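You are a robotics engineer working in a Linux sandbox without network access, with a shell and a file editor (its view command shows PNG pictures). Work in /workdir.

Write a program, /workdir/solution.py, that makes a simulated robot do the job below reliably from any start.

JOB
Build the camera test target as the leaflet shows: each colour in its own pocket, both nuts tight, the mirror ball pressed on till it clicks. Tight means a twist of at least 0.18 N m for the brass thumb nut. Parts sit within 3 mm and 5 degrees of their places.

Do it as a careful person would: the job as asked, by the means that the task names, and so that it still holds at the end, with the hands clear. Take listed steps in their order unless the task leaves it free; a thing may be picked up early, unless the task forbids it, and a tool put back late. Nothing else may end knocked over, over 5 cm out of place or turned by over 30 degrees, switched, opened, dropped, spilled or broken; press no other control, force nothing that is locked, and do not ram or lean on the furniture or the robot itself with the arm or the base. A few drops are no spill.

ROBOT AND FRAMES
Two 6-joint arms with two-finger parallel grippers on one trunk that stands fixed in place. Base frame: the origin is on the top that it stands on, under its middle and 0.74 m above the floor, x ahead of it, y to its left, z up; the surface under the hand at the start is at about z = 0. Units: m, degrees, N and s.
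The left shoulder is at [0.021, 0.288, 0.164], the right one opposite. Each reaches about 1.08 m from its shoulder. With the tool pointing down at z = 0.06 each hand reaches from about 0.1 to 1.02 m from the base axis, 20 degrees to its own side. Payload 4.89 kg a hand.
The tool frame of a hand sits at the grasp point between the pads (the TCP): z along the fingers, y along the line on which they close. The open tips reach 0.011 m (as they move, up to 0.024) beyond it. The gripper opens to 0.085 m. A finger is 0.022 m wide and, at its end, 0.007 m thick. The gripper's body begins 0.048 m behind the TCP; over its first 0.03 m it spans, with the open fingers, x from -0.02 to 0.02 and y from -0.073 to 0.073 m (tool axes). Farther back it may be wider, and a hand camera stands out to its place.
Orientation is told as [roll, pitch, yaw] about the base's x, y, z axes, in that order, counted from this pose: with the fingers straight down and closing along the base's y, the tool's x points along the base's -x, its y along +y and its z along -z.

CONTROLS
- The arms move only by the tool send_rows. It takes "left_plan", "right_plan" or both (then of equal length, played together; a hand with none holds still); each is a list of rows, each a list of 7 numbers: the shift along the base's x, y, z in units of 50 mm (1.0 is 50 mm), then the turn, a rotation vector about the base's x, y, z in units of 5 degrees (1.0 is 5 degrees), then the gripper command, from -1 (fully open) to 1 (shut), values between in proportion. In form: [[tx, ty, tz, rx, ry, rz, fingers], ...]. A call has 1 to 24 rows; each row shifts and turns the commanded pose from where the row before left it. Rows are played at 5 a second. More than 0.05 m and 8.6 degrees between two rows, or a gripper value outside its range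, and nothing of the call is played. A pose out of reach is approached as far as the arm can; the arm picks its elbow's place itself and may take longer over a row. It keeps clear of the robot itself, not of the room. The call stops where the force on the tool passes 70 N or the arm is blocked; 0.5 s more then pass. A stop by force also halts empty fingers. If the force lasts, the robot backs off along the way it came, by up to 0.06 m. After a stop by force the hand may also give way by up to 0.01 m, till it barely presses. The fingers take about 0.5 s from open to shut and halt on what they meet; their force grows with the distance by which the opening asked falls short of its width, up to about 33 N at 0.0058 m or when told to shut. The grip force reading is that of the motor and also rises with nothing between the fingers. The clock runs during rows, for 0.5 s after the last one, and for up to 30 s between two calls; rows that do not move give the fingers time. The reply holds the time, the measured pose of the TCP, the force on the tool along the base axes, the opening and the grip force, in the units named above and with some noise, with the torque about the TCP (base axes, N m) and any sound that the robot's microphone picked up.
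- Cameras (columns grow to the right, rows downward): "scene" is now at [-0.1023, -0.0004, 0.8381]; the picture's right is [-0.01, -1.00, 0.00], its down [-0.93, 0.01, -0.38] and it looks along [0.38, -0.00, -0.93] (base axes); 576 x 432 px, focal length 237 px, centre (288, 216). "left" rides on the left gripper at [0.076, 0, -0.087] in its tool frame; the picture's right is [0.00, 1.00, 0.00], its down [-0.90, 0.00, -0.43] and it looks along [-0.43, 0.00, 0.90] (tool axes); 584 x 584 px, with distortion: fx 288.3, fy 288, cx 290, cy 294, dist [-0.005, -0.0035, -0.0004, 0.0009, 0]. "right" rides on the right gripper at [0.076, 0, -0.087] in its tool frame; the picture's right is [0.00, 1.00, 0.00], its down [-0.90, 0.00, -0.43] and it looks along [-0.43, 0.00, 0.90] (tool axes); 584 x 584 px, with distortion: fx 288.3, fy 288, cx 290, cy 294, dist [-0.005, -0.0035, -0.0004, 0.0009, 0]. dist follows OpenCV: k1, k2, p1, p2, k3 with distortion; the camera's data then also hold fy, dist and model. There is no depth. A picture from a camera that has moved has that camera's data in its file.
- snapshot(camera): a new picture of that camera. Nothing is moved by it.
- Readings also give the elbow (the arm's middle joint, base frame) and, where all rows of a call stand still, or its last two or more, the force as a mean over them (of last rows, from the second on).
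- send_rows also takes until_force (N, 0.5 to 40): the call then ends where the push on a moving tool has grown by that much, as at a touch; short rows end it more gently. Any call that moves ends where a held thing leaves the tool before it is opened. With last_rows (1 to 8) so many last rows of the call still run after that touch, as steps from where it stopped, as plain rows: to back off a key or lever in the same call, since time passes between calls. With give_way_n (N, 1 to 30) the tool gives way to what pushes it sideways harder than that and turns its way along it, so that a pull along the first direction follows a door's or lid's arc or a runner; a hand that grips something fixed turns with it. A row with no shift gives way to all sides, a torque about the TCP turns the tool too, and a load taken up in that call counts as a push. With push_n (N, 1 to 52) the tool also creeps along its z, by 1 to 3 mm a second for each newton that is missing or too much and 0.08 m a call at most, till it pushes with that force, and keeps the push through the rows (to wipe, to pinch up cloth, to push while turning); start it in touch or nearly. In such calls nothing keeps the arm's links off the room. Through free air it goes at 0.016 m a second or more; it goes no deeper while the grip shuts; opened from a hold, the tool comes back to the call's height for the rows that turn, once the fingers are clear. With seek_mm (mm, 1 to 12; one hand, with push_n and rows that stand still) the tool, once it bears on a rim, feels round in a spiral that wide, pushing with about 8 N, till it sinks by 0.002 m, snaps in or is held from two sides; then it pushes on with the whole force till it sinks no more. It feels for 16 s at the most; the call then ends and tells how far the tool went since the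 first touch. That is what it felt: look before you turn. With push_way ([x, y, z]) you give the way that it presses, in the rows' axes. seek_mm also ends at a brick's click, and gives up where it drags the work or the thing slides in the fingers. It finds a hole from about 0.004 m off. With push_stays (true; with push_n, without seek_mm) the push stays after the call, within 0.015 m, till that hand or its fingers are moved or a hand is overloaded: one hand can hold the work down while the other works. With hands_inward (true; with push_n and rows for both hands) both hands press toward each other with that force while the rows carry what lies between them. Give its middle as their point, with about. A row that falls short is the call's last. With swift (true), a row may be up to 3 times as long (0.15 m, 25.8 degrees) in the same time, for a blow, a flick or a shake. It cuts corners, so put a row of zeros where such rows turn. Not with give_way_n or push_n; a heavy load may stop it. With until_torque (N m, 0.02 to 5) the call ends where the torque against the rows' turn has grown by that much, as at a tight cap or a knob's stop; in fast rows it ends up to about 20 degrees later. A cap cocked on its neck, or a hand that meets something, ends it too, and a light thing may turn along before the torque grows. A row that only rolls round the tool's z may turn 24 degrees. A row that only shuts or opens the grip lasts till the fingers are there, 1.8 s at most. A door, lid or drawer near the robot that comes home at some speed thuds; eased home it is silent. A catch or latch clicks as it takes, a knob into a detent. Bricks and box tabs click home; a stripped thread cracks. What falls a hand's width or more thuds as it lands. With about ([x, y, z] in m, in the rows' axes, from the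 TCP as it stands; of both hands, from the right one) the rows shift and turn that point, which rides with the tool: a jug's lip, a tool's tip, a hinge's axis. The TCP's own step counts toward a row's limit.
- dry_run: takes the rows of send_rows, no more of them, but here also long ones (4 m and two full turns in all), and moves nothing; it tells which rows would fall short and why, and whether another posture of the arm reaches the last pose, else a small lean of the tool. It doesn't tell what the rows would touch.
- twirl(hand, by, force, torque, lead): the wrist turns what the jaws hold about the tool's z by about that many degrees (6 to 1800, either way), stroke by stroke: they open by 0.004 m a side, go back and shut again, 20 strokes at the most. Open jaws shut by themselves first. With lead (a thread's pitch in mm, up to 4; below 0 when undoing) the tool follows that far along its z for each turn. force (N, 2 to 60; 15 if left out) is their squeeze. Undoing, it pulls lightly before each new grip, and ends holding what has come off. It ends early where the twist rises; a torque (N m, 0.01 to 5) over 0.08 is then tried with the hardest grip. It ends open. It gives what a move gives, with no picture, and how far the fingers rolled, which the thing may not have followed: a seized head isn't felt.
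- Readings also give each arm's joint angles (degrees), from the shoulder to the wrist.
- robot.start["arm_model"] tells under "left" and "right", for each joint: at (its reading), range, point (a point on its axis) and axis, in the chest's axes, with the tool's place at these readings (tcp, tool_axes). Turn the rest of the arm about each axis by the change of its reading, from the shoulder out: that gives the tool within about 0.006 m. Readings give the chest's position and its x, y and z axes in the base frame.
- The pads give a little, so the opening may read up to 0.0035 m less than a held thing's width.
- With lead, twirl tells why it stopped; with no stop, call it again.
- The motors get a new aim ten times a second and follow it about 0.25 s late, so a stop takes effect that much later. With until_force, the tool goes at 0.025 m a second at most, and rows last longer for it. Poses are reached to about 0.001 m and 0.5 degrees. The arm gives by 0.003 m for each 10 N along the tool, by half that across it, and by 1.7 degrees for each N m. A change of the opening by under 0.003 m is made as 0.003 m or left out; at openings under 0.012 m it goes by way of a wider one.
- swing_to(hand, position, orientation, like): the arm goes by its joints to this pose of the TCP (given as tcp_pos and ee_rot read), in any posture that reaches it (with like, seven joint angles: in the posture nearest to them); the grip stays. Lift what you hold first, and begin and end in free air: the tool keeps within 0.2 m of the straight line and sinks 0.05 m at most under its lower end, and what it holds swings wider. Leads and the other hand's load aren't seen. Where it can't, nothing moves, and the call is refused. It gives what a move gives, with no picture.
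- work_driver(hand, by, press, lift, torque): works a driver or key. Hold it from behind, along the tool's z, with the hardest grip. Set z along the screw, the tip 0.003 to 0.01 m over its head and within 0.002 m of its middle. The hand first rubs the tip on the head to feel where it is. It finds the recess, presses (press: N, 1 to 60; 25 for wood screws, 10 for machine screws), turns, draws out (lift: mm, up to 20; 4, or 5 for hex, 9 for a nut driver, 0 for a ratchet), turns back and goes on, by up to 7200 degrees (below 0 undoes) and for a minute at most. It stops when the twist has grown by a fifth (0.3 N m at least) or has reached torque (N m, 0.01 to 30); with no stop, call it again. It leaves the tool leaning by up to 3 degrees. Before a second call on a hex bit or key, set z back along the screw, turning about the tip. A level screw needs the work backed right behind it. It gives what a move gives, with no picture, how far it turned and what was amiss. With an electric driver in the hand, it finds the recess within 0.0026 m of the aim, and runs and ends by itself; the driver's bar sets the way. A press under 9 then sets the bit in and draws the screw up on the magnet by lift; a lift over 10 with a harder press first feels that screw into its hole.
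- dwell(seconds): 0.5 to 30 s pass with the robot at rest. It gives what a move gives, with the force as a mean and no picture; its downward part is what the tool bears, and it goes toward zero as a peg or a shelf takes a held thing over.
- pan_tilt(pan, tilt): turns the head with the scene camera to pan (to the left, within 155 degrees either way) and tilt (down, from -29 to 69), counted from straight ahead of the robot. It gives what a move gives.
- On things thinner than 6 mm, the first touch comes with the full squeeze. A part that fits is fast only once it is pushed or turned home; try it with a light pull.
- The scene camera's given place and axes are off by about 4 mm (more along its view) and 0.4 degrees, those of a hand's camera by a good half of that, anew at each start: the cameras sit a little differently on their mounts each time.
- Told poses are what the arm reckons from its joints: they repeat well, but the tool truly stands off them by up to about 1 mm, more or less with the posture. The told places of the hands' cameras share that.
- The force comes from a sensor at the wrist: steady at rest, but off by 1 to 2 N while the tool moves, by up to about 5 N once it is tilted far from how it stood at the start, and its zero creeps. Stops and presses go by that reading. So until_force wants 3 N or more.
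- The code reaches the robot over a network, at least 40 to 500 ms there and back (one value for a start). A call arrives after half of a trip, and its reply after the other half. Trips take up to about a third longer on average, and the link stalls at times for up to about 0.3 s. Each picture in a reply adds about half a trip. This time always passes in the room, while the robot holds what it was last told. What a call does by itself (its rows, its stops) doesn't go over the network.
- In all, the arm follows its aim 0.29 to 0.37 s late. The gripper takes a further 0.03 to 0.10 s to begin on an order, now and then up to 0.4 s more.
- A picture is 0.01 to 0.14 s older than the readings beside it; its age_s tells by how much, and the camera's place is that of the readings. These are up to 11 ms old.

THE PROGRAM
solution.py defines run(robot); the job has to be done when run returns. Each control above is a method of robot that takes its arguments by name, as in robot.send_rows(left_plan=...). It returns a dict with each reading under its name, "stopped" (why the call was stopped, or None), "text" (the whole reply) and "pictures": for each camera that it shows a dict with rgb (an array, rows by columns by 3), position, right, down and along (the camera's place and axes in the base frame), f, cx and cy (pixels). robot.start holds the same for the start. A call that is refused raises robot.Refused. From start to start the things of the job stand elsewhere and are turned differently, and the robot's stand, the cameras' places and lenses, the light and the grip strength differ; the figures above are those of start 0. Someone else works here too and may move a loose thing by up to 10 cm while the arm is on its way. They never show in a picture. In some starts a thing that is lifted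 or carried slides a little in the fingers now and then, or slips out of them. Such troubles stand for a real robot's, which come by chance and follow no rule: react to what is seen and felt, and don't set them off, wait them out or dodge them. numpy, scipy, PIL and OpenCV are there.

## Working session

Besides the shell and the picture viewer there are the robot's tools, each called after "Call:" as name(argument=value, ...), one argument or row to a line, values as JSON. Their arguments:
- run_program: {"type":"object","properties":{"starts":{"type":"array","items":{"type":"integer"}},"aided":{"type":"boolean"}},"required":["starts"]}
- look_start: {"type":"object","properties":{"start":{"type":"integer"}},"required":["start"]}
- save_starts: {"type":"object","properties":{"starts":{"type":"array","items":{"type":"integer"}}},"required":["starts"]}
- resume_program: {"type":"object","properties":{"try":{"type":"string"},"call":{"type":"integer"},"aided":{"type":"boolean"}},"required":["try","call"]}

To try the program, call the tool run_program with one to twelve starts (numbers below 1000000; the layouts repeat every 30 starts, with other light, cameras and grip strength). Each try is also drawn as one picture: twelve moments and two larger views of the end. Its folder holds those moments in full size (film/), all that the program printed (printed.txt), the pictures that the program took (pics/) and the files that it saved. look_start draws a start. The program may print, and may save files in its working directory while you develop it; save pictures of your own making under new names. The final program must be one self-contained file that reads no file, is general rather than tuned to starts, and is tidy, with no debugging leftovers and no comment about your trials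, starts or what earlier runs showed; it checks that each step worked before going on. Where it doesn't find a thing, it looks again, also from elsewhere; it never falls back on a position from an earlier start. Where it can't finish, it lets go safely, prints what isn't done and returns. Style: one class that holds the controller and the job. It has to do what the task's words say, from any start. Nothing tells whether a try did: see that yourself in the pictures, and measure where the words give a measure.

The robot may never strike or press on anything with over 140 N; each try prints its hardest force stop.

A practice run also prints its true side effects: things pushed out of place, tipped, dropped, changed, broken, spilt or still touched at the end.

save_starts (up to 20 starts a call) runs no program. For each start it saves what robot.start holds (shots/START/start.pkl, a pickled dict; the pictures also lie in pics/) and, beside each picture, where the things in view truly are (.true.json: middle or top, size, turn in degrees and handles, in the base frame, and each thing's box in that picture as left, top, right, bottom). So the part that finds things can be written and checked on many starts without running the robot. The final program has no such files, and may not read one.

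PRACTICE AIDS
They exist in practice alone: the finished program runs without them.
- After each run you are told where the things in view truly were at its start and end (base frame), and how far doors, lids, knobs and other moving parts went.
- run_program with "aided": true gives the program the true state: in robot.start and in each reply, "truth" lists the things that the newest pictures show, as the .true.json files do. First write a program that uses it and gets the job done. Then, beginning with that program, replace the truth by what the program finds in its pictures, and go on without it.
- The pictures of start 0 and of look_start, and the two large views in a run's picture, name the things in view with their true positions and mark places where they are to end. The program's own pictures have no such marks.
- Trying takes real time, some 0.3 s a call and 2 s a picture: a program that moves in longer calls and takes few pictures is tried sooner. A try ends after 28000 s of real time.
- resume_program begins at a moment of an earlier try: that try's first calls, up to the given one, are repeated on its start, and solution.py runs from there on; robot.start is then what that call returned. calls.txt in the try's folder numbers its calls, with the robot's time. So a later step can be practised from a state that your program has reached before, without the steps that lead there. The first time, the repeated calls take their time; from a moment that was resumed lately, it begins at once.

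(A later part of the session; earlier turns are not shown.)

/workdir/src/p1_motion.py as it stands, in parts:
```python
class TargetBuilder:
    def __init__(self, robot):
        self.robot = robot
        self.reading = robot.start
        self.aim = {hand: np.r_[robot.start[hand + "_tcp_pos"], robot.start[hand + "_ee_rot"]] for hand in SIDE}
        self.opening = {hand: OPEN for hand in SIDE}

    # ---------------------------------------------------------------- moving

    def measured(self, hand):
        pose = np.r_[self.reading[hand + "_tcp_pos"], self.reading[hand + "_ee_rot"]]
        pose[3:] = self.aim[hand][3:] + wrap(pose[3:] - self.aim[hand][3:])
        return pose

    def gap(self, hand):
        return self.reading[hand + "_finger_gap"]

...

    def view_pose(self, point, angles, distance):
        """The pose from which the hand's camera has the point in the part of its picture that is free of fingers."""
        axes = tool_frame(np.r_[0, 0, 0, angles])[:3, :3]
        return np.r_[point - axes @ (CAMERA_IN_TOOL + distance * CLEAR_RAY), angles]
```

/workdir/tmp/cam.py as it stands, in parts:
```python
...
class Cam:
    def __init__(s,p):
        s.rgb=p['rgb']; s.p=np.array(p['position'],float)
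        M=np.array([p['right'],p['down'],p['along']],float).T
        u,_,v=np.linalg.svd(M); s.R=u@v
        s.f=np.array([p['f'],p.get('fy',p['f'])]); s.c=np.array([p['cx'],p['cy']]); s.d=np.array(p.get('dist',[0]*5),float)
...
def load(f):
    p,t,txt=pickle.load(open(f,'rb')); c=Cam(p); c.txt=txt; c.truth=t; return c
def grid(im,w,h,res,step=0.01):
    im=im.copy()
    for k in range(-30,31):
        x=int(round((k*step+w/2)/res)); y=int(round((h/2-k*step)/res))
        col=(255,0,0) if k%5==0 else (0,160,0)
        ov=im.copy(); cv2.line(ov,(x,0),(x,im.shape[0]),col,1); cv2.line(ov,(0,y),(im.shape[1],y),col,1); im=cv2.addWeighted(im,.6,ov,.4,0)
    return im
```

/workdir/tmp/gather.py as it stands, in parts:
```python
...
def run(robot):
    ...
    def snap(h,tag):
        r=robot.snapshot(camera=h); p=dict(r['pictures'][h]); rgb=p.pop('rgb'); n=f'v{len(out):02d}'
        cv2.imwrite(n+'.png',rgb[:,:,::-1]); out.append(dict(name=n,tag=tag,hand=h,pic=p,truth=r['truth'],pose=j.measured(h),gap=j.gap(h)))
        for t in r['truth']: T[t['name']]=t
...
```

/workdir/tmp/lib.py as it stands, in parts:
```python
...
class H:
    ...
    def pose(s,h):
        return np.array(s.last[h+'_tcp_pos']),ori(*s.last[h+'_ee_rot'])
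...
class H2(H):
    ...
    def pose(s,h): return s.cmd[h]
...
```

View /workdir/tmp/a.png

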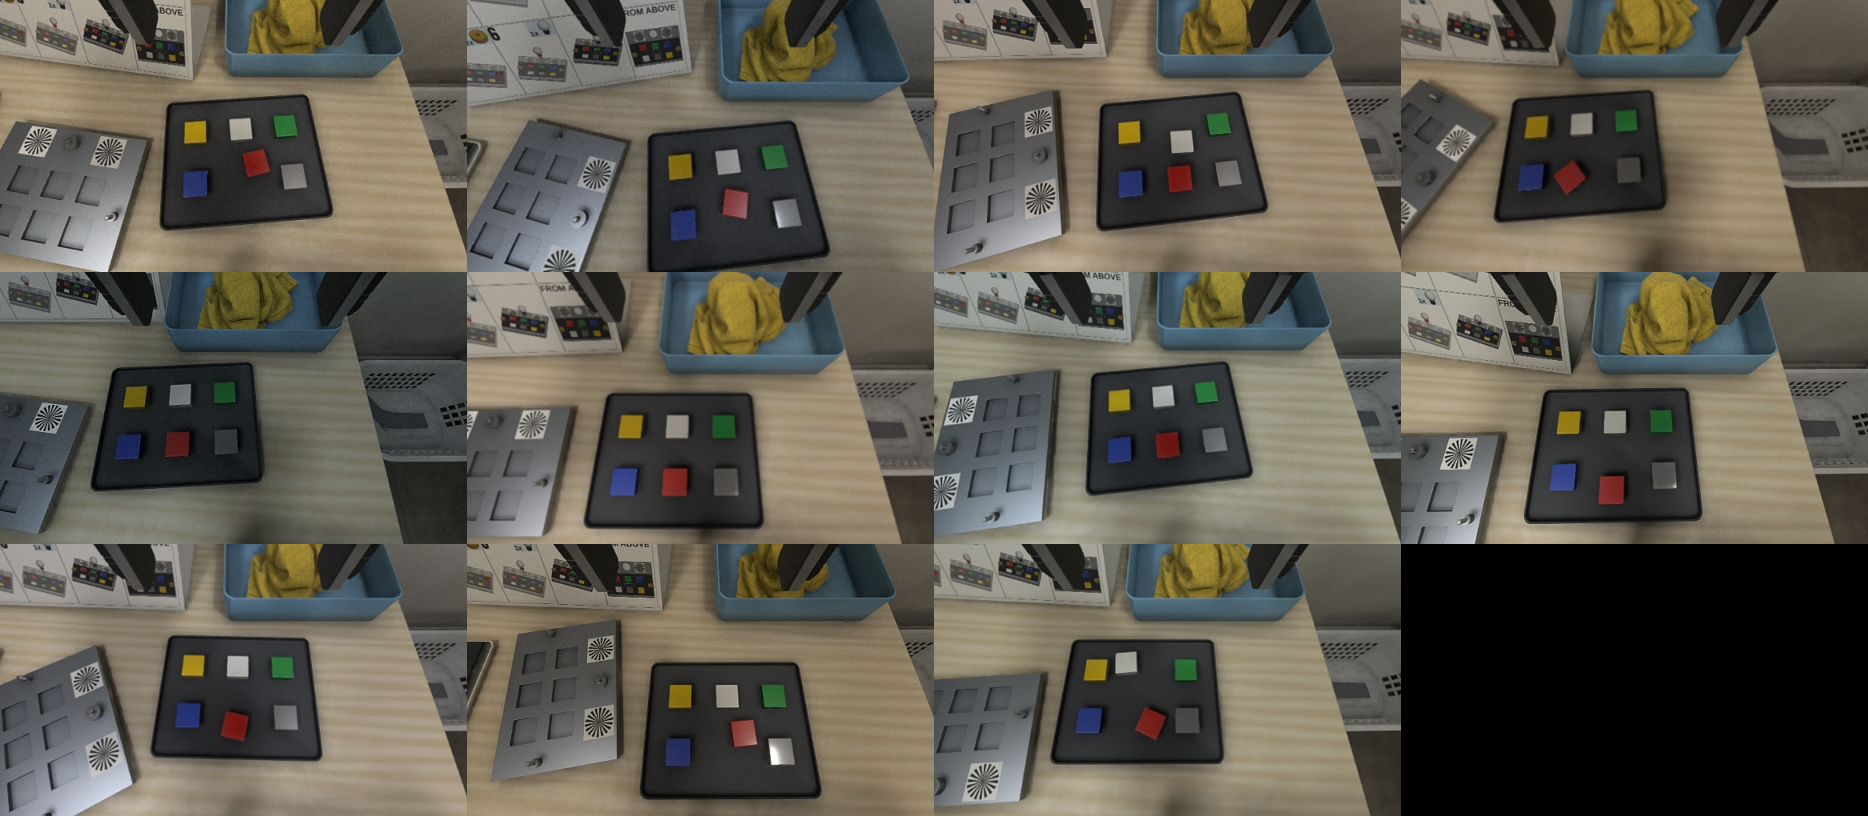

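View /workdir/tmp/b.png

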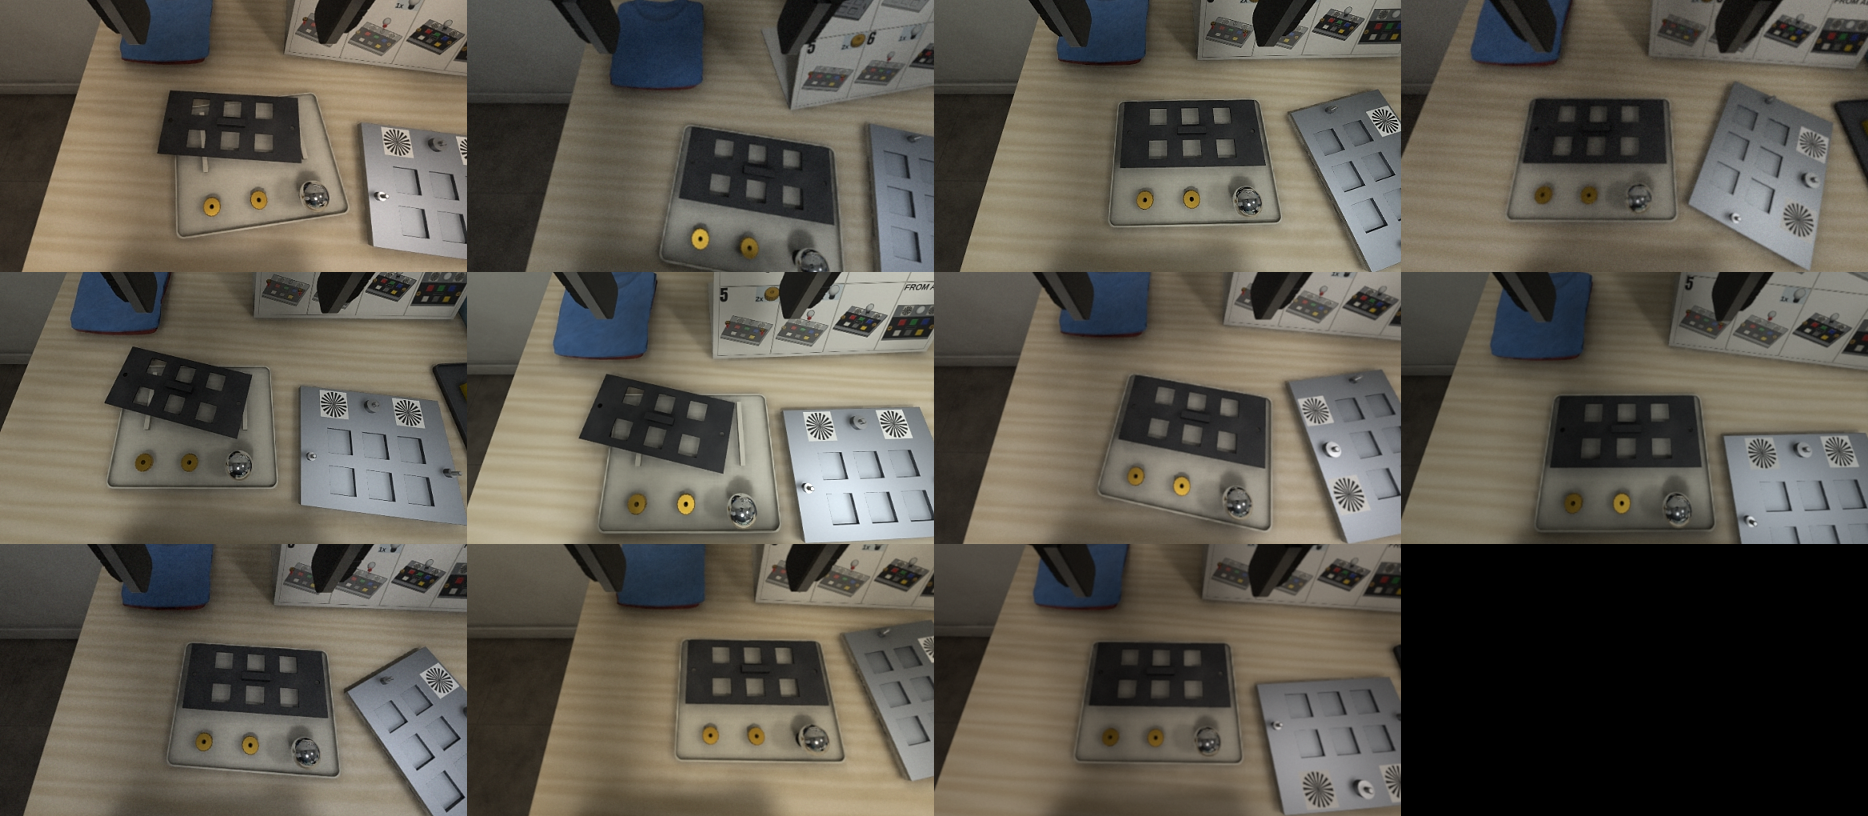

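```bash
cd /workdir
cat > src/p0_head.py <<'E'
"""Builds the camera test target: six colour blocks, the window mask, two thumb nuts and the mirror ball.

A hand's pose is [x, y, z, roll, pitch, yaw] in m and degrees. A part's place is a 4 x 4 frame at the
middle of its foot. The base's own x runs along its long side and its y toward the stars.
"""
import itertools
from types import SimpleNamespace

import cv2
import numpy as np
from scipy.optimize import least_squares, linear_sum_assignment
from scipy.spatial.transform import Rotation

SIDE = {"left": 1, "right": -1}
FINGERS_DOWN = np.diag([-1.0, 1.0, -1.0])
OPEN = 0.085
CLEAR_RAY = np.array([-0.096, 0.0, 0.995])

PLATE_TOP = 0.017
POCKETS = {
    "blue": (0.056, 0.004, 0.010), "green": (0.0, 0.004, 0.010), "red": (-0.056, 0.004, 0.010),
    "yellow": (0.056, -0.052, 0.010), "grey": (0.0, -0.052, 0.010), "white": (-0.056, -0.052, 0.010),
}
MASK_SEAT = (0.0, -0.024, 0.028)
STUDS = ((-0.104, -0.024), (0.104, -0.024))
BALL_SEAT = (0.0, 0.066, 0.028)
BALL_RADIUS = 0.020
BALL_HEIGHT = 0.042


def frame(position=(0, 0, 0), turn=(0, 0, 0)):
    """The frame with this origin and this rotation vector (radians)."""
    result = np.eye(4)
    result[:3, :3] = cv2.Rodrigues(np.array(turn, float))[0]
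    result[:3, 3] = position
    return result


def tool_frame(pose):
    result = frame(pose[:3])
    result[:3, :3] = Rotation.from_euler("xyz", pose[3:], degrees=True).as_matrix() @ FINGERS_DOWN
    return result


def carried(place, points):
    """Points given in the frame `place`, told in the frame that it stands in."""
    return np.asarray(points, float) @ place[:3, :3].T + place[:3, 3]


def inverse(place):
    return np.linalg.inv(place)


def wrap(angle, period=360):
    return (angle + period / 2) % period - period / 2


def heading(place):
    return np.degrees(np.arctan2(place[1, 0], place[0, 0]))


def tilt(place):
    return np.degrees(np.arccos(np.clip(place[2, 2], -1, 1)))


def raised(pose, by):
    return pose + [0, 0, by, 0, 0, 0]


def corners(box):
    return np.array(list(itertools.product(*box)))


def gripper_boxes(opening):
    """Boxes in the tool frame round the fingers, their links and the palm, then the body, camera and wrist."""
    half = opening / 2
    tip = np.interp(opening, [0.03, 0.05, 0.07, OPEN], [0.024, 0.0214, 0.0165, 0.011])
    boxes = []
    for side in (-1, 1):
        for thick, inner, outer, back, front in (
                (0.011, half, half + 0.008, tip - 0.038, tip),
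                (0.012, half, half + 0.017, tip - 0.050, tip - 0.021),
                (0.018, half, min(half + 0.032, 0.073), -0.06, tip - 0.040),
                (0.020, min(half, 0.02), 0.066, -0.07, tip - 0.056)):
            boxes.append([(-thick, thick), sorted((side * inner, side * outer)), (back, front)])
    boxes += [[(-0.02, 0.02), (-0.073, 0.073), (-0.078, -0.048)], [(-0.04, 0.04), (-0.05, 0.05), (-0.16, -0.07)],
              [(0.04, 0.10), (-0.03, 0.03), (-0.12, -0.07)], [(-0.06, 0.06), (-0.06, 0.06), (-0.31, -0.16)]]
    return np.array(boxes)


# An outline is an array of edge points, a row each: position, direction along the edge, the side from
# which it shows (zero: from all sides), and 1 for fine detail that only a close fit may use.

def rim(points, outward, shows=0):
    along = np.c_[-outward[:, 1], outward[:, 0], np.zeros(len(points))]
    return np.c_[points, along, shows * outward, np.zeros(len(points))]


def rectangle(middle, width, depth, spacing, shows=0):
    sides = []
    for outward, reach, length in (((1, 0, 0), width, depth), ((-1, 0, 0), width, depth),
                                   ((0, 1, 0), depth, width), ((0, -1, 0), depth, width)):
        along = np.linspace(0.003 - length / 2, length / 2 - 0.003, int(length / spacing))[:, None]
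        points = np.add(middle, np.multiply(outward, reach / 2)) + along * [outward[1], outward[0], 0]
        sides.append(rim(points, np.tile(outward, (len(points), 1)), shows))
    return np.vstack(sides)


def circle(middle, radius, count, shows=0):
    angles = np.arange(count) * 2 * np.pi / count
    outward = np.c_[np.cos(angles), np.sin(angles), np.zeros(count)]
    return rim(np.add(middle, radius * outward), outward, shows)


def star(middle):
    rays = np.vstack([circle(middle, radius, 36) for radius in (0.015, 0.019)])
    rays[:, 3:6] = np.c_[rays[:, 4], -rays[:, 3], rays[:, 5]]
    rays[:, 9] = 1
    return np.vstack([rays, rectangle(middle, 0.046, 0.046, 0.006)])


def placed_outline(place, outline):
    turned = outline[:, :9].reshape(-1, 3, 3) @ place[:3, :3].T
    turned[:, 0] += place[:3, 3]
    return np.c_[turned.reshape(-1, 9), outline[:, 9]]


def mask_outline():
    edges = []
    for level, shows in ((0.004, -1), (0.0, 1)):
        edges.append(rectangle((0, 0, level), 0.232, 0.112, 0.006, shows))
        edges += [rectangle((x, y, level), 0.03, 0.03, 0.006, -shows)
                  for x in (-0.056, 0, 0.056) for y in (-0.028, 0.028)]
    return np.vstack(edges)


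E
cat > src/p2_sight.py <<'E'
    # ---------------------------------------------------------------- seeing

    @staticmethod
    def camera_frame(picture):
        left, _, right = np.linalg.svd(np.array([picture["right"], picture["down"], picture["along"]], float).T)
        place = frame(picture["position"])
        place[:3, :3] = left @ right
        return place

    def look(self, hand):
        """A picture from the hand's camera, with the pixels that the gripper hides struck out."""
        picture = self.robot.snapshot(camera=hand)["pictures"][hand]
        told = self.camera_frame(picture)
        view = SimpleNamespace(
            hand=hand, told=told, tool=told @ inverse(self.mount[hand]),
            image=cv2.GaussianBlur(picture["rgb"].astype(np.float32), (0, 0), 0.7),
            focal=np.array([picture["f"], picture.get("fy", picture["f"])]),
            centre=np.array([picture["cx"], picture["cy"]]), lens=picture.get("dist", [0.0] * 5),
            free=np.zeros(picture["rgb"].shape[:2], np.uint8))
        view.free[6:-6, 6:-6] = 1
        margin = 3 if hand in self.calibrated else 12
        for box in gripper_boxes(self.gap(hand))[:-3]:
            self.strike_out(view, carried(view.tool, corners(box)), margin)
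        return view

    def strike_out(self, view, points, margin):
        inside = carried(inverse(self.camera(view)), points)
        pixels = inside[:, :2] / np.maximum(inside[:, 2:], 0.005) * view.focal + view.centre
        hull = cv2.convexHull(np.round(pixels).astype(np.int32))
        cv2.fillConvexPoly(view.free, hull, 0)
        cv2.polylines(view.free, [hull], True, 0, 2 * margin)

    def camera(self, view):
        return view.told @ self.correction[view.hand]

    @staticmethod
    def project(view, camera, points):
        inside = (points - camera[:3, 3]) @ camera[:3, :3]
        depth = np.maximum(inside[..., 2], 1e-3)
        x, y = np.clip(inside[..., 0] / depth, -2, 2), np.clip(inside[..., 1] / depth, -2, 2)
        k1, k2, p1, p2, k3 = view.lens
        r2 = x * x + y * y
        gain = 1 + r2 * (k1 + r2 * (k2 + r2 * k3))
        bent = [x * gain + 2 * p1 * x * y + p2 * (r2 + 2 * x * x), y * gain + p1 * (r2 + 2 * y * y) + 2 * p2 * x * y]
        return np.stack(bent, -1) * view.focal + view.centre

    @staticmethod
    def sample(image, pixels, interpolation=cv2.INTER_LINEAR):
        maps = pixels.reshape(len(pixels), -1, 2).astype(np.float32)
        return cv2.remap(image, maps, None, interpolation).reshape(pixels.shape[:-1] + image.shape[2:])

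    def colour_at(self, view, points):
        """The median colour at those of the points that the view shows; None if it shows under half of them."""
        pixels = self.project(view, self.camera(view), points)
        shown = self.sample(view.free, pixels, cv2.INTER_NEAREST) > 0
        return np.median(self.sample(view.image, pixels)[shown], 0) if shown.mean() > 0.5 else None

    def visible_edges(self, view, camera, kind, place):
        """The outline's points that the view can show, in the part's frame, their pixels and picture normals."""
        eye = carried(inverse(place), camera[:3, 3])
        outline = self.outline(kind)
        if kind == "ball":
            toward = eye - [0, 0, BALL_HEIGHT]
            ratio = BALL_RADIUS / np.linalg.norm(toward)
            facing = frame((0, 0, BALL_HEIGHT), Rotation.align_vectors([toward], [[0, 0, 1]])[0].as_rotvec())
            outline = placed_outline(facing, circle((0, 0, BALL_RADIUS * ratio), BALL_RADIUS * np.sqrt(1 - ratio ** 2), 48))
        outline = outline[((eye - outline[:, :3]) * outline[:, 6:9]).sum(1) >= 0]
        pixels = self.project(view, camera, carried(place, outline[:, :3]))
        along = self.project(view, camera, carried(place, outline[:, :3] + 1e-4 * outline[:, 3:6])) - pixels
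        along /= np.linalg.norm(along, axis=1, keepdims=True) + 1e-12
        shown = self.sample(view.free, pixels, cv2.INTER_NEAREST) > 0
        return outline[shown], pixels[shown], np.c_[-along[:, 1], along[:, 0]][shown], shown.mean()

    def edge_offsets(self, view, pixels, normals, reach):
        """How far along each normal the picture's edge lies, and how plain it is."""
        steps = np.arange(-reach - 2, reach + 2.01, 0.25)
        across = np.array([-1.5, 0, 1.5])[:, None] * np.c_[normals[:, 1], -normals[:, 0]][:, None, None]
        profile = self.sample(view.image, pixels[:, None, None] + steps[:, None, None] * normals[:, None, None] + across)
        profile = profile.mean(2)
        slope = np.linalg.norm(profile[:, 4:] - profile[:, :-4], axis=-1)
        steps = steps[2:-2]
        before, at, after = slope[:, :-2], slope[:, 1:-1], slope[:, 2:]
        merit = ((at >= before) & (at > after)) * np.sqrt(at) * np.exp(-0.5 * (steps[1:-1] / reach) ** 2)
        best = np.arange(len(pixels)), merit.argmax(1)
        shift = (before - after)[best] / (2 * (before - 2 * at + after)[best] - 1e-6)
        strength = at[best] * (merit[best] > 0)
        return steps[1:-1][best[1]] + 0.25 * np.clip(shift, -1, 1), strength ** 2 / (strength ** 2 + 36)

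    def agreement(self, view, kind, place):
        """How well the picture's edges run along the outline (1 at best), and the share of it in view."""
        outline, pixels, normals, share = self.visible_edges(view, self.camera(view), kind, place)
        if len(outline) < 6:
            return 0.0, 0.0
        offsets, plain = self.edge_offsets(view, pixels, normals, 1.5)
        tangents = np.c_[normals[:, 1], -normals[:, 0]]
        across, along = (((self.sample(view.image, pixels + way) - self.sample(view.image, pixels - way)) ** 2).sum(1)
                         for way in (normals, tangents))
        return float(np.mean((across - along) / (across + along + 60) * np.exp(-0.5 * (offsets / 1.2) ** 2))), share

    def fit(self, views, kind, place, spread, reaches=(4, 2.5, 1.5, 1.5), pivot=None, calibrate=False):
        """Moves the place till the part's outline lies on the pictures' edges.

        `spread` tells how far the place may be off along and about the axes of `pivot`. With `calibrate`
        the camera's seat on the hand is fitted as well, and each view may be off by a little.
        """
        pivot = place if pivot is None else pivot
        from_pivot = inverse(pivot) @ place
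        hand = views[0].hand
        spread = np.r_[spread, [0.004] * 3 + [0.007] * 3 + [0.0001] * 3 * len(views) if calibrate else []]

        def unpack(scaled):
            x = scaled * spread
            cameras = [self.camera(view) for view in views]
            if calibrate:
                seat = frame(x[6:9], x[9:12])
                cameras = [frame(shift) @ camera @ seat for shift, camera in zip(x[12:].reshape(-1, 3), cameras)]
            return pivot @ frame(x[:3], x[3:6]) @ from_pivot, cameras

        def errors(scaled, found, reach):
            where, cameras = unpack(scaled)
            misses = [((self.project(view, cameras[k], carried(where, points)) - pixels) * normals).sum(1) / reach * weight
                      for k, view, points, pixels, normals, weight in found]
            return np.concatenate(misses)

        scaled = np.zeros(len(spread))
        for reach in reaches:
            where, cameras = unpack(scaled)
            found = []
            for k, view in enumerate(views):
                outline, pixels, normals, _ = self.visible_edges(view, cameras[k], kind, where)
                used = (outline[:, 9] == 0) | (reach < 2)
                if used.any():
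                    offsets, plain = self.edge_offsets(view, pixels[used], normals[used], reach)
                    found.append((k, view, outline[used, :3], pixels[used] + offsets[:, None] * normals[used],
                                  normals[used], plain))
            if not found:
                break
            start, misses = scaled, errors(scaled, found, reach)
            slopes = np.array([errors(start + nudge, found, reach) - misses for nudge in 1e-3 * np.eye(len(start))]).T / 1e-3
            for _ in range(8):
                weights = 2 / (1 + ((misses + slopes @ (scaled - start)) / 0.3) ** 2)
                normal = slopes.T * weights
                scaled = np.linalg.solve(normal @ slopes + np.eye(len(start)), normal @ (slopes @ start - misses))
        if calibrate:
            x = scaled * spread
            self.correction[hand] = self.correction[hand] @ frame(x[6:9], x[9:12])
        return unpack(scaled)[0]

    def edge_field(self, views, grid, level):
        """Edge directions (as doubled angles) on a level plane, as all the views agree on them."""
        points = np.dstack([*grid, np.full(grid[0].shape, level)])
        total, count = 0, 0
        for view in views:
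            pixels = self.project(view, self.camera(view), points)
            flat = self.sample(view.image, pixels)
            dx, dy = (cv2.Sobel(flat, cv2.CV_32F, *order, scale=0.25) for order in ((1, 0), (0, 1)))
            xx, yy, xy = (cv2.GaussianBlur((a * b).sum(2), (0, 0), 0.6) for a, b in ((dx, dx), (dy, dy), (dx, dy)))
            shown = self.sample(view.free, pixels, cv2.INTER_NEAREST)
            total = total + np.dstack([xx - yy, 2 * xy]) * (shown / (xx + yy + 150))[..., None]
            count = count + shown
        return (total / np.maximum(count, 1)[..., None]).astype(np.float32)

    def candidates(self, views, kind, area, feet, count):
        """The level places in the area (x from, x to, y from, y to) that the part's outline suits best."""
        part, cell = PARTS[kind], 0.0015
        outline = self.outline(kind)
        outline = outline[(outline[:, 2] >= part.face) | (kind == "base")]
        levels = np.round(outline[:, 2], 2)
        pad = int(np.hypot(outline[:, 0], outline[:, 1]).max() / cell) + 2
        xs, ys = (np.arange(low - pad * cell, high + pad * cell, cell) for low, high in (area[:2], area[2:]))
        best = np.zeros((len(ys) - 2 * pad, len(xs) - 2 * pad, 3), np.float32)
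        for foot in feet:
            layers = [(layer, self.edge_field(views, np.meshgrid(xs, ys), foot + np.median(layer[:, 2])))
                      for layer in (outline[levels == level] for level in np.unique(levels))]
            for yaw in np.radians(np.arange(0, part.period, part.yaw_step)):
                score = 0
                for layer, field in layers:
                    turned = placed_outline(frame(turn=(0, 0, yaw)), layer)
                    column, row = (np.round(turned[:, :2] / cell).astype(int) + pad).T
                    doubled = 2 * np.arctan2(turned[:, 4], turned[:, 3])
                    pattern = np.zeros((2 * pad + 1, 2 * pad + 1, 2), np.float32)
                    np.add.at(pattern, (row, column), -np.c_[np.cos(doubled), np.sin(doubled)] / len(outline))
                    score = score + cv2.matchTemplate(field, pattern, cv2.TM_CCORR)
                better = score > best[..., 0]
                best[better] = np.c_[score[better], np.tile((foot, yaw), (better.sum(), 1))]
        places, score = [], best[..., 0].copy()
        while len(places) < count and score.max() > 0.15:
            row, column = np.unravel_index(score.argmax(), score.shape)
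            places.append(frame((xs[column + pad], ys[row + pad], best[row, column, 1]), (0, 0, best[row, column, 2])))
            cv2.circle(score, (int(column), int(row)), 10, 0, -1)
        return places

    def rating(self, views, kind, place):
        """The agreement over the views that show a fair share of the part."""
        scores, shares = np.array([self.agreement(view, kind, place) for view in views]).T
        shares = shares * (shares > 0.3)
        return float(scores @ shares / max(shares.sum(), 0.6))

    def outline(self, kind):
        if kind != "base":
            return PARTS[kind].outline
        plate = rectangle((0, 0, PLATE_TOP), 0.236, 0.18, 0.006)
        edges = [star((x, 0.063, PLATE_TOP)) for x in (-0.062, 0.062)]
        if self.mask_on_base is not None:
            return np.vstack(edges + [plate[plate[:, 1] > 0.04], placed_outline(self.mask_on_base, PARTS["mask"].outline)])
        return np.vstack(edges + [plate] + [rectangle((x, y, PLATE_TOP), 0.038, 0.038, 0.007)
                                            for name, (x, y, _) in POCKETS.items() if name not in self.seated])

E
cat > src/p0b_parts.py <<'E'
PARTS = {
    "base": SimpleNamespace(face=0, period=360, yaw_step=2),
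    "block": SimpleNamespace(
        outline=np.vstack([rectangle((0, 0, 0.018), 0.036, 0.036, 0.004), rectangle((0, 0, 0), 0.036, 0.036, 0.008, 1)]),
        face=0.018, period=90, yaw_step=6, feet=(0.003, 0.010, 0.017, 0.027)),
    "mask": SimpleNamespace(outline=mask_outline(), face=0.004, period=180, yaw_step=2, feet=(0.002, 0.013, 0.026, 0.036)),
    "nut": SimpleNamespace(
        outline=np.vstack([circle((0, 0, 0.016), 0.0125, 32), circle((0, 0, 0.016), 0.003, 12),
                           circle((0, 0, 0.006), 0.0125, 24, 1)]),
        face=0.016, period=360, yaw_step=360, feet=(-0.002, 0.004, 0.010, 0.017, 0.024, 0.032, 0.038)),
    "ball": SimpleNamespace(outline=circle((0, 0, BALL_HEIGHT), 0.021, 48), face=0, period=360, yaw_step=360,
                            feet=(-0.02, -0.012, -0.004, 0.004, 0.012, 0.020, 0.028)),
}


E
python3 - <<'E'
import re
s=open('src/p1_motion.py').read()
s=s.replace('''        self.opening = {hand: OPEN for hand in SIDE}
''','''        self.opening = {hand: OPEN for hand in SIDE}
        self.mount = {hand: inverse(tool_frame(self.aim[hand])) @ self.camera_frame(robot.start["pictures"][hand])
                      for hand in SIDE}
        self.correction = {hand: np.eye(4) for hand in SIDE}
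        self.calibrated = set()
        self.seated = set()
        self.mask_on_base = None
''').replace("def view_pose(self, point,","def view_pose(self, hand, point,").replace("CAMERA_IN_TOOL +","self.mount[hand][:3, 3] +")
open('src/p1_motion.py','w').write(s)
E
cat > tmp/off.py <<'E'
import pickle,glob,sys,time,re,os
import numpy as np
exec(''.join(open(f).read() for f in sorted(glob.glob('/workdir/src/p*.py'))))
np.set_printoptions(precision=2,suppress=True,linewidth=160)
class Fake:
    def __init__(s,d):
        s.d=d; s.start=pickle.load(open('/workdir/shots/%d/start.pkl'%(int(d.split('start')[-1])%30),'rb'))
    def snapshot(s,camera):
        p=dict(s.v['pic']); p['rgb']=cv2.imread(f"{s.d}/{s.v['name']}.png")[:,:,::-1].copy(); return {'pictures':{camera:p}}
def job(d):
    j=TargetBuilder(Fake(d)); j.V=pickle.load(open(d+'/views.pkl','rb')); j.T={}
    for v in j.V:
        for t in v.get('truth') or []: j.T[t['name']+(str(round(t['centre'][1],2)) if 'nut' in t['name'] else '')]=t
    return j
def see(j,v):
    j.robot.v=v; j.reading={v['hand']+'_finger_gap':v['gap']}; return j.look(v['hand'])
def tplace(t): return frame(t['centre'][:2]+[t['foot_top_z'][0]],(0,0,np.radians(t['yaw'])))
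def diff(p,t,per=360): return np.r_[(p[:3,3]-tplace(t)[:3,3])*1e3,wrap(heading(p)-t['yaw'],per),tilt(p)]
def draw(j,view,items,sc=2,box=None):
    im=(np.clip(view.image/255,0,1)**.7*255).astype(np.uint8); im[view.free==0]=im[view.free==0]*[1,1,.5]+[0,0,80]
    im=cv2.resize(im,None,fx=sc,fy=sc,interpolation=cv2.INTER_CUBIC); P=[]
    for kind,place in items:
        px=j.visible_edges(view,j.camera(view),kind,place)[1]; P.append(px)
        for p in px: cv2.circle(im,(int(round((p[0]+.5)*sc-.5)),int(round((p[1]+.5)*sc-.5))),1,(255,0,255),-1)
    if box:
        c=(np.vstack(P).mean(0)*sc).astype(int) if len(np.vstack(P)) else np.array([292*sc]*2); c=np.clip(c,box,584*sc-box); im=im[c[1]-box:c[1]+box,c[0]-box:c[0]+box]
    return im[::-1,::-1,::-1].copy()
def sheet(ims,c,f='/workdir/tmp/a.png'):
    ims=list(ims)
    while len(ims)%c: ims.append(0*ims[0])
    cv2.imwrite(f,np.vstack([np.hstack(ims[i:i+c]) for i in range(0,len(ims),c)]))
E
cat > tmp/t8.py <<'E'
exec(open('/workdir/tmp/off.py').read())
C={}
for d in sorted(glob.glob('runs/01[34]_*')):
    j=job(d)
    for h in ('right','left'):
        t0=time.time()
        S=[see(j,v) for v in j.V if v['hand']==h and v['tag']=='survey']; K=[see(j,v) for v in j.V if v['hand']==h and v['tag']=='cal']
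        c=j.candidates(S,'base',(.12,.42,-.2,.2),[0],3); t1=time.time()
        c=[j.fit(S,'base',p,[.005,.005,.004,.002,.002,.03]) for p in c]; r=[j.rating(S,'base',p) for p in c]
        b=c[np.argmax(r)]; b=frame(np.r_[b[:2,3],0],(0,0,np.radians(heading(b))))
        b=j.fit(K,'base',b,[.005,.005,1e-5,1e-5,1e-5,.02],(10,8,5,3,2,1.5,1.5),calibrate=True)
        cc=j.correction[h]; C[d,h]=cc
        print(d[9:],h[0],j.mount[h][:3,3]*1e3,np.array(r),diff(b,j.T['target base'])[[0,1,3]],cc[:3,3]*1e3,np.degrees(cv2.Rodrigues(cc[:3,:3])[0].ravel()),np.array([j.agreement(v,'base',b)[0] for v in K]),round(t1-t0,1),round(time.time()-t1,1))
pickle.dump(C,open('tmp/corr.pkl','wb'))
E
python3 tmp/t8.py
```

```text
start1 r [ 75.4   -0.84 -86.36] [0.83 0.42 0.25] [ 1.17 -0.73 -0.01] [ 2.6  -0.83  2.51] [-0.08 -0.32  0.14] [0.88 0.86 0.86 0.78 0.77] 1.3 0.4
start1 l [ 76.15   0.13 -87.03] [0.77 0.3  0.24] [ 1.17 -0.61  0.51] [-1.45 -1.07  4.59] [0.09 0.15 0.06] [0.86 0.88 0.87 0.85 0.84] 1.3 0.3
start2 r [ 75.7   0.8 -86.6] [0.83 0.36 0.31] [0.3  0.51 0.1 ] [ 1.13  0.07 -0.09] [ 0.1   0.18 -0.09] [0.87 0.81 0.84 0.85 0.86] 1.4 0.4
start2 l [ 75.4  -0.1 -87.2] [0.76 0.56 0.29] [ 0.21 -0.22  0.09] [-2.63  2.93 -1.48] [-0.08  0.17 -0.07] [0.88 0.83 0.85 0.84 0.85] 1.3 0.3
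start3 r [ 76.2  -0.7 -86.3] [0.87 0.45 0.39] [-0.15 -0.9   0.21] [-0.95  0.49  1.28] [-0.02  0.14  0.11] [0.89 0.88 0.89 0.88 0.88] 1.3 0.3
start3 l [ 75.9   0.1 -87.4] [0.85 0.48 0.3 ] [-0.59 -0.14 -0.06] [ 0.85 -0.43  2.3 ] [-0.    0.26  0.18] [0.86 0.88 0.84 0.88 0.88] 1.3 0.3
start13 r [ 76.1  -0.7 -86.1] [0.8  0.36 0.26] [ 0.08 -1.4   0.47] [-0.5  -0.22  0.51] [-0.12  0.24  0.17] [0.86 0.82 0.83 0.76 0.74] 1.3 0.3
start13 l [ 76.1   0.3 -87.1] [0.76 0.43 0.23] [-0.02 -0.2   0.57] [-0.86  1.62 -0.33] [-0.27  0.1  -0.21] [0.84 0.82 0.8  0.79 0.85] 1.4 0.3
start15 r [ 76.6   0.6 -86.3] [0.85 0.36 0.25] [-0.82 -0.03  0.34] [-0.04  3.6   2.34] [-0.1   0.14  0.04] [0.87 0.87 0.84 0.84 0.85] 1.3 0.3
start15 l [ 75.3   0.  -87.3] [0.79 0.46 0.22] [ 0.02 -0.57  0.57] [ 1.04 -2.7   0.69] [ 0.21  0.08 -0.24] [0.86 0.89 0.84 0.82 0.85] 1.3 0.3
start16 r [ 76.    -0.87 -86.1 ] [0.81 0.28 0.23] [-0.49 -0.66  0.28] [ 0.3   1.14 -4.35] [-0.01  0.06 -0.08] [0.88 0.87 0.85 0.83 0.82] 1.3 0.3
start16 l [ 76.2    0.33 -87.4 ] [0.8  0.34 0.22] [-0.26  0.46  0.49] [-0.8   0.42  1.89] [ 0.24 -0.19 -0.12] [0.9  0.92 0.89 0.86 0.88] 1.3 0.3
start22 r [ 75.05   0.5  -86.63] [0.86 0.55 0.26] [ 1.32  1.47 -0.3 ] [-0.69  1.04 -7.26] [-0.05 -0.03  0.  ] [0.88 0.88 0.88 0.8  0.82] 1.3 0.3
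start22 l [ 75.6   -0.45 -87.1 ] [0.81 0.36 0.36] [ 0.36 -0.07 -0.23] [ 1.84 -0.44 -1.77] [-0.09  0.26 -0.18] [0.88 0.86 0.83 0.84 0.85] 1.3 0.3
start26 r [ 75.85  -0.84 -86.27] [0.77 0.4  0.23] [-1.14 -1.33  0.08] [-0.03  2.82 -3.98] [ 0.13 -0.13  0.1 ] [0.89 0.91 0.86 0.88 0.86] 1.3 0.3
start26 l [ 75.7   0.5 -87. ] [0.81 0.27 0.25] [-0.39 -0.13 -0.39] [-0.27  0.78 -2.21] [ 0.08 -0.19  0.23] [0.89 0.87 0.86 0.83 0.85] 1.3 0.3
start29 r [ 75.25  -1.   -86.23] [0.86 0.45 0.23] [ 0.97 -0.38 -0.44] [ 0.59 -0.55  2.15] [-0.04  0.02  0.23] [0.91 0.88 0.89 0.79 0.83] 1.3 0.3
start29 l [ 76.3  -0.2 -87.5] [0.82 0.49 0.22] [-0.5  -0.03 -0.4 ] [-1.92 -0.05  0.66] [-0.21  0.05  0.08] [0.85 0.85 0.84 0.86 0.85] 1.4 0.3
start4 r [ 75.9   0.8 -86.2] [0.85 0.44 0.32] [-0.26  1.03  0.52] [-2.2   0.14 -0.09] [0.04 0.2  0.17] [0.89 0.86 0.88 0.84 0.84] 1.5 0.4
start4 l [ 75.35  -0.17 -87.13] [0.79 0.46 0.32] [0.87 0.14 0.48] [0.98 0.37 0.57] [0.07 0.4  0.07] [0.86 0.83 0.8  0.84 0.84] 1.3 0.3
start9 r [ 75.3    1.23 -85.9 ] [0.85 0.6  0.27] [ 0.37  1.08 -0.3 ] [-1.14 -0.93  2.34] [-0.   -0.1   0.15] [0.86 0.86 0.85 0.8  0.85] 1.3 0.3
start9 l [ 75.1   -0.19 -87.1 ] [0.62 0.43 0.19] [ 1.05  0.42 -0.68] [ 1.53  1.49 -5.19] [-0.09  0.07  0.02] [0.81 0.81 0.77 0.8  0.75] 1.4 0.4
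```

```bash
cd /workdir; sed -i 's/\[0.004\] \* 3 + \[0.007\] \* 3/[0.003, 0.003, 0.005] + [0.006] * 3/' src/p2_sight.py; cat > tmp/t9.py <<'E'
exec(open('/workdir/tmp/off.py').read())
C=pickle.load(open('tmp/corr.pkl','rb')); ims=[]
for d in sorted(glob.glob('runs/01[34]_*')):
    j=job(d); j.calibrated={'left','right'}
    for h in SIDE: j.correction[h]=C[d,h]
    e=np.array([(inverse(tool_frame(v['pose']))@see(j,v).tool)[:3,3]*1e3 for v in j.V if v['hand']=='right'])
    print(d[9:],'mount err',e.mean(0),e.std(0))
    for h,kind,n in (('right','block',9),('left','mask',3),('left','nut',6),('left','ball',6)):
        t0=time.time(); S=[see(j,v) for v in j.V if v['hand']==h and v['tag']=='survey']; s=SIDE[h]
        c=j.candidates(S,kind,(.08,.48,*sorted((-.1*s,.56*s))),PARTS[kind].feet,n)
        c=[j.fit(S,kind,p,[.004,.004,.004,.01,.01,.1]) for p in c]; r=np.array([j.rating(S,kind,p) for p in c])
        T=[t for k,t in j.T.items() if kind in k and 'tray' not in k]
        ok=np.array([min(np.linalg.norm(diff(p,t)[:2]) for t in T)<6 for p in c])
        D=np.array([min((diff(p,t,PARTS[kind].period) for t in T),key=lambda x:np.linalg.norm(x[:2])) for p,o in zip(c,ok) if o]).reshape(-1,5)
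        print('  ',kind,f'{ok.sum()}/{len(T)}',np.where(ok)[0],r[ok].min().round(2) if ok.any() else None,'false',r[~ok].max().round(2) if (~ok).any() else None,abs(D).max(0)[:4 if kind in('block','mask') else 3] if ok.any() else '',D[:,2].mean().round(1),round(time.time()-t0,1))
E
python3 tmp/t9.py
```

```text
start1 mount err [0.26 0.2  0.05] [0.44 0.37 0.29]
   block 6/6 [0 1 2 3 4 5] 0.76 false 0.56 [2.14 1.22 2.3  0.45] -1.9 0.9
   mask 1/1 [0] 0.85 false 0.52 [0.4  0.24 0.57 0.42] -0.6 4.0
   nut 2/2 [0 1] 0.78 false 0.34 [0.4  1.09 0.63] -0.3 0.3
   ball 1/1 [0] 0.56 false 0.35 [0.03 0.15 2.4 ] -2.4 0.4
start2 mount err [ 0.13 -0.18  0.28] [0.4  0.28 0.24]
   block 6/6 [0 1 2 3 4 5] 0.75 false 0.55 [0.56 1.46 3.12 0.62] -2.1 0.9
   mask 1/1 [0] 0.78 false 0.49 [0.1  0.13 0.2  0.14] -0.2 3.9
   nut 2/2 [0 1] 0.67 false 0.42 [0.83 0.57 0.67] -0.2 0.3
   ball 1/1 [0] 0.51 false 0.34 [0.31 0.02 1.79] -1.8 0.3
start3 mount err [-0.21  0.06 -0.06] [0.32 0.48 0.2 ]
   block 6/6 [0 1 2 3 4 5] 0.84 false 0.6 [0.88 1.12 2.52 0.72] -2.0 0.8
   mask 1/1 [0] 0.88 false 0.54 [0.8  0.21 0.19 0.1 ] -0.2 3.9
   nut 2/2 [0 1] 0.79 false 0.39 [1.1  0.37 1.36] 1.2 0.3
   ball 1/1 [0] 0.52 false 0.35 [2.08 0.45 2.71] -2.7 0.3
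start13 mount err [-0.18 -0.14 -0.21] [0.37 0.35 0.36]
   block 6/6 [0 1 2 3 4 5] 0.81 false 0.63 [0.76 1.16 1.25 0.28] -0.4 0.8
   mask 1/1 [0] 0.79 false 0.53 [0.6  1.4  0.33 0.02] 0.3 3.8
   nut 2/2 [0 1] 0.68 false 0.5 [0.87 0.91 3.31] 2.3 0.3
   ball 1/1 [1] 0.38 false 0.36 [1.69 2.48 2.24] -2.2 0.4
start15 mount err [-0.14 -0.08  0.06] [0.29 0.5  0.2 ]
   block 6/6 [0 1 2 3 4 5] 0.82 false 0.67 [0.73 0.83 1.57 0.38] -0.9 0.8
   mask 1/1 [0] 0.84 false 0.52 [0.1  0.16 0.17 0.05] -0.2 4.0
   nut 2/2 [0 1] 0.78 false 0.43 [0.31 0.39 0.41] -0.1 0.4
   ball 1/1 [1] 0.51 false 0.32 [0.7  0.47 4.97] -5.0 0.4
start16 mount err [ 0.13  0.06 -0.15] [0.46 0.38 0.2 ]
   block 6/6 [0 1 2 3 4 5] 0.86 false 0.68 [1.26 1.95 1.44 0.3 ] -1.0 0.9
   mask 1/1 [0] 0.86 false 0.52 [1.38 0.4  3.14 0.61] 3.1 4.0
   nut 2/2 [0 1] 0.76 false 0.45 [1.9  0.49 2.55] -2.1 0.3
   ball 1/1 [0] 0.62 false 0.32 [1.73 0.28 2.34] -2.3 0.4
start22 mount err [0.07 0.01 0.12] [0.38 0.3  0.21]
   block 6/6 [0 1 2 3 4 5] 0.82 false 0.59 [1.72 0.61 2.09 0.45] -1.4 0.9
   mask 1/1 [0] 0.85 false 0.52 [0.5  1.04 0.69 0.52] -0.7 4.1
   nut 2/2 [0 1] 0.76 false 0.41 [0.73 2.52 0.41] 0.1 0.4
   ball 1/1 [0] 0.54 false 0.32 [1.13 1.51 3.22] -3.2 0.4
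start26 mount err [ 0.23  0.16 -0.11] [0.33 0.3  0.18]
   block 6/6 [0 1 2 3 4 5] 0.82 false 0.72 [1.97 1.08 1.4  0.97] -0.7 0.9
   mask 1/1 [0] 0.8 false 0.5 [0.07 0.03 0.21 0.15] -0.2 4.0
   nut 2/2 [0 1] 0.71 false 0.43 [0.28 0.82 1.11] -0.8 0.3
   ball 1/1 [0] 0.57 false 0.32 [1.18 0.92 3.29] -3.3 0.4
start29 mount err [-0.01  0.19 -0.06] [0.47 0.44 0.24]
   block 6/6 [0 1 2 3 4 5] 0.81 false 0.62 [0.66 1.52 2.04 0.74] -1.4 0.8
   mask 1/1 [0] 0.86 false 0.54 [0.42 0.2  0.4  0.03] -0.4 4.0
   nut 2/2 [0 1] 0.76 false 0.55 [0.87 1.02 1.9 ] 1.3 0.4
   ball 1/1 [1] 0.53 false 0.32 [1.97 0.74 2.4 ] -2.4 0.4
start4 mount err [-0.09 -0.2  -0.2 ] [0.46 0.36 0.25]
   block 6/6 [0 1 2 3 4 5] 0.76 false 0.61 [1.06 2.05 3.52 0.51] -2.1 0.9
   mask 1/1 [0] 0.83 false 0.53 [1.46 0.87 1.4  0.38] -1.4 4.2
   nut 2/2 [0 1] 0.77 false 0.37 [0.6  0.87 0.48] -0.2 0.4
   ball 1/1 [0] 0.51 false 0.47 [0.84 1.38 6.65] -6.7 0.4
start9 mount err [ 0.01 -0.17 -0.17] [0.45 0.35 0.25]
   block 6/6 [0 1 2 3 4 5] 0.82 false 0.73 [0.64 1.36 1.18 0.46] -0.8 0.9
   mask 1/1 [0] 0.6 false 0.34 [0.47 0.02 0.65 0.43] -0.6 4.4
   nut 2/2 [0 1] 0.55 false 0.46 [2.02 0.59 0.76] 0.4 0.4
   ball 1/1 [1] 0.43 false 0.31 [0.29 0.78 0.25] -0.2 0.4
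```

```bash
cd /workdir; cat > tmp/t10.py <<'E'
exec(open('/workdir/tmp/off.py').read())
C=pickle.load(open('tmp/corr.pkl','rb')); ims=[]
for d in sorted(glob.glob('runs/01[34]_*')):
    j=job(d); j.calibrated={'left','right'}
    for h in SIDE: j.correction[h]=C[d,h]
    S=[see(j,v) for v in j.V if v['hand']=='left' and v['tag'] in('mirror ball','window mask','brass thumb nut','cal')]
    p0=tplace(j.T['mirror ball']); p=j.fit(S,'ball',p0,[.004,.004,.004,.001,.001,.001])
    print(diff(p,j.T['mirror ball'])[:3],np.array([j.agreement(v,'ball',p)[0] for v in S]))
    v=[see(j,v) for v in j.V if v['tag']=='mirror ball'][0]; ims.append(draw(j,v,[('ball',p)],4,150))
sheet(ims,6)
# gripper mask
d='runs/014_start4'; j=job(d); j.calibrated={'left','right'}
j.robot.start=pickle.load(open('shots/0/start.pkl','rb')); j=TargetBuilder(j.robot); j.calibrated={'left','right'}
x=np.load('tmp/x_base.npy'); j.correction['left']=frame(x[:3],x[3:6]); ims=[]
for f,g in (('007_start0/m7',.085),('009_start0/mask_hover',.012),('009_start0/n0_hover',.026),('010_start0/ball_hover',.039)):
    p=pickle.load(open(f'runs/{f}.pkl','rb'))[0]; j.robot.snapshot=lambda camera:{'pictures':{camera:p}}; j.reading={'left_finger_gap':g}
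    ims.append(draw(j,j.look('left'),[],1)[:330])
sheet(ims,2,'tmp/b.png')
E
python3 tmp/t10.py
```

```text
[-0.03  0.19 -0.58] [0.   0.6  0.   0.63 0.   0.   0.45 0.56]
[0.23 0.63 0.43] [0.   0.   0.   0.56 0.   0.   0.27 0.52]
[-0.75  0.36  0.36] [0.   0.   0.   0.56 0.   0.58 0.44 0.63]
[-0.34  0.69  0.75] [0.   0.   0.   0.5  0.   0.59 0.25 0.6 ]
[ 0.01  0.33 -0.08] [0.   0.59 0.   0.66 0.   0.   0.32 0.55]
[ 0.21  0.33 -0.72] [0.   0.   0.   0.28 0.   0.   0.63 0.7 ]
[-0.03 -0.7  -1.03] [0.   0.   0.   0.49 0.   0.   0.44 0.63]
[-0.06  0.98  0.09] [0.   0.44 0.   0.66 0.   0.63 0.36 0.54]
[-1.15 -0.42  0.48] [0.   0.49 0.   0.53 0.   0.   0.41 0.61]
[1.27 0.42 0.2 ] [0.   0.   0.   0.43 0.   0.59 0.42 0.64]
[-0.69  1.16  0.07] [0.   0.38 0.   0.27 0.   0.5  0.29 0.7 ]
```

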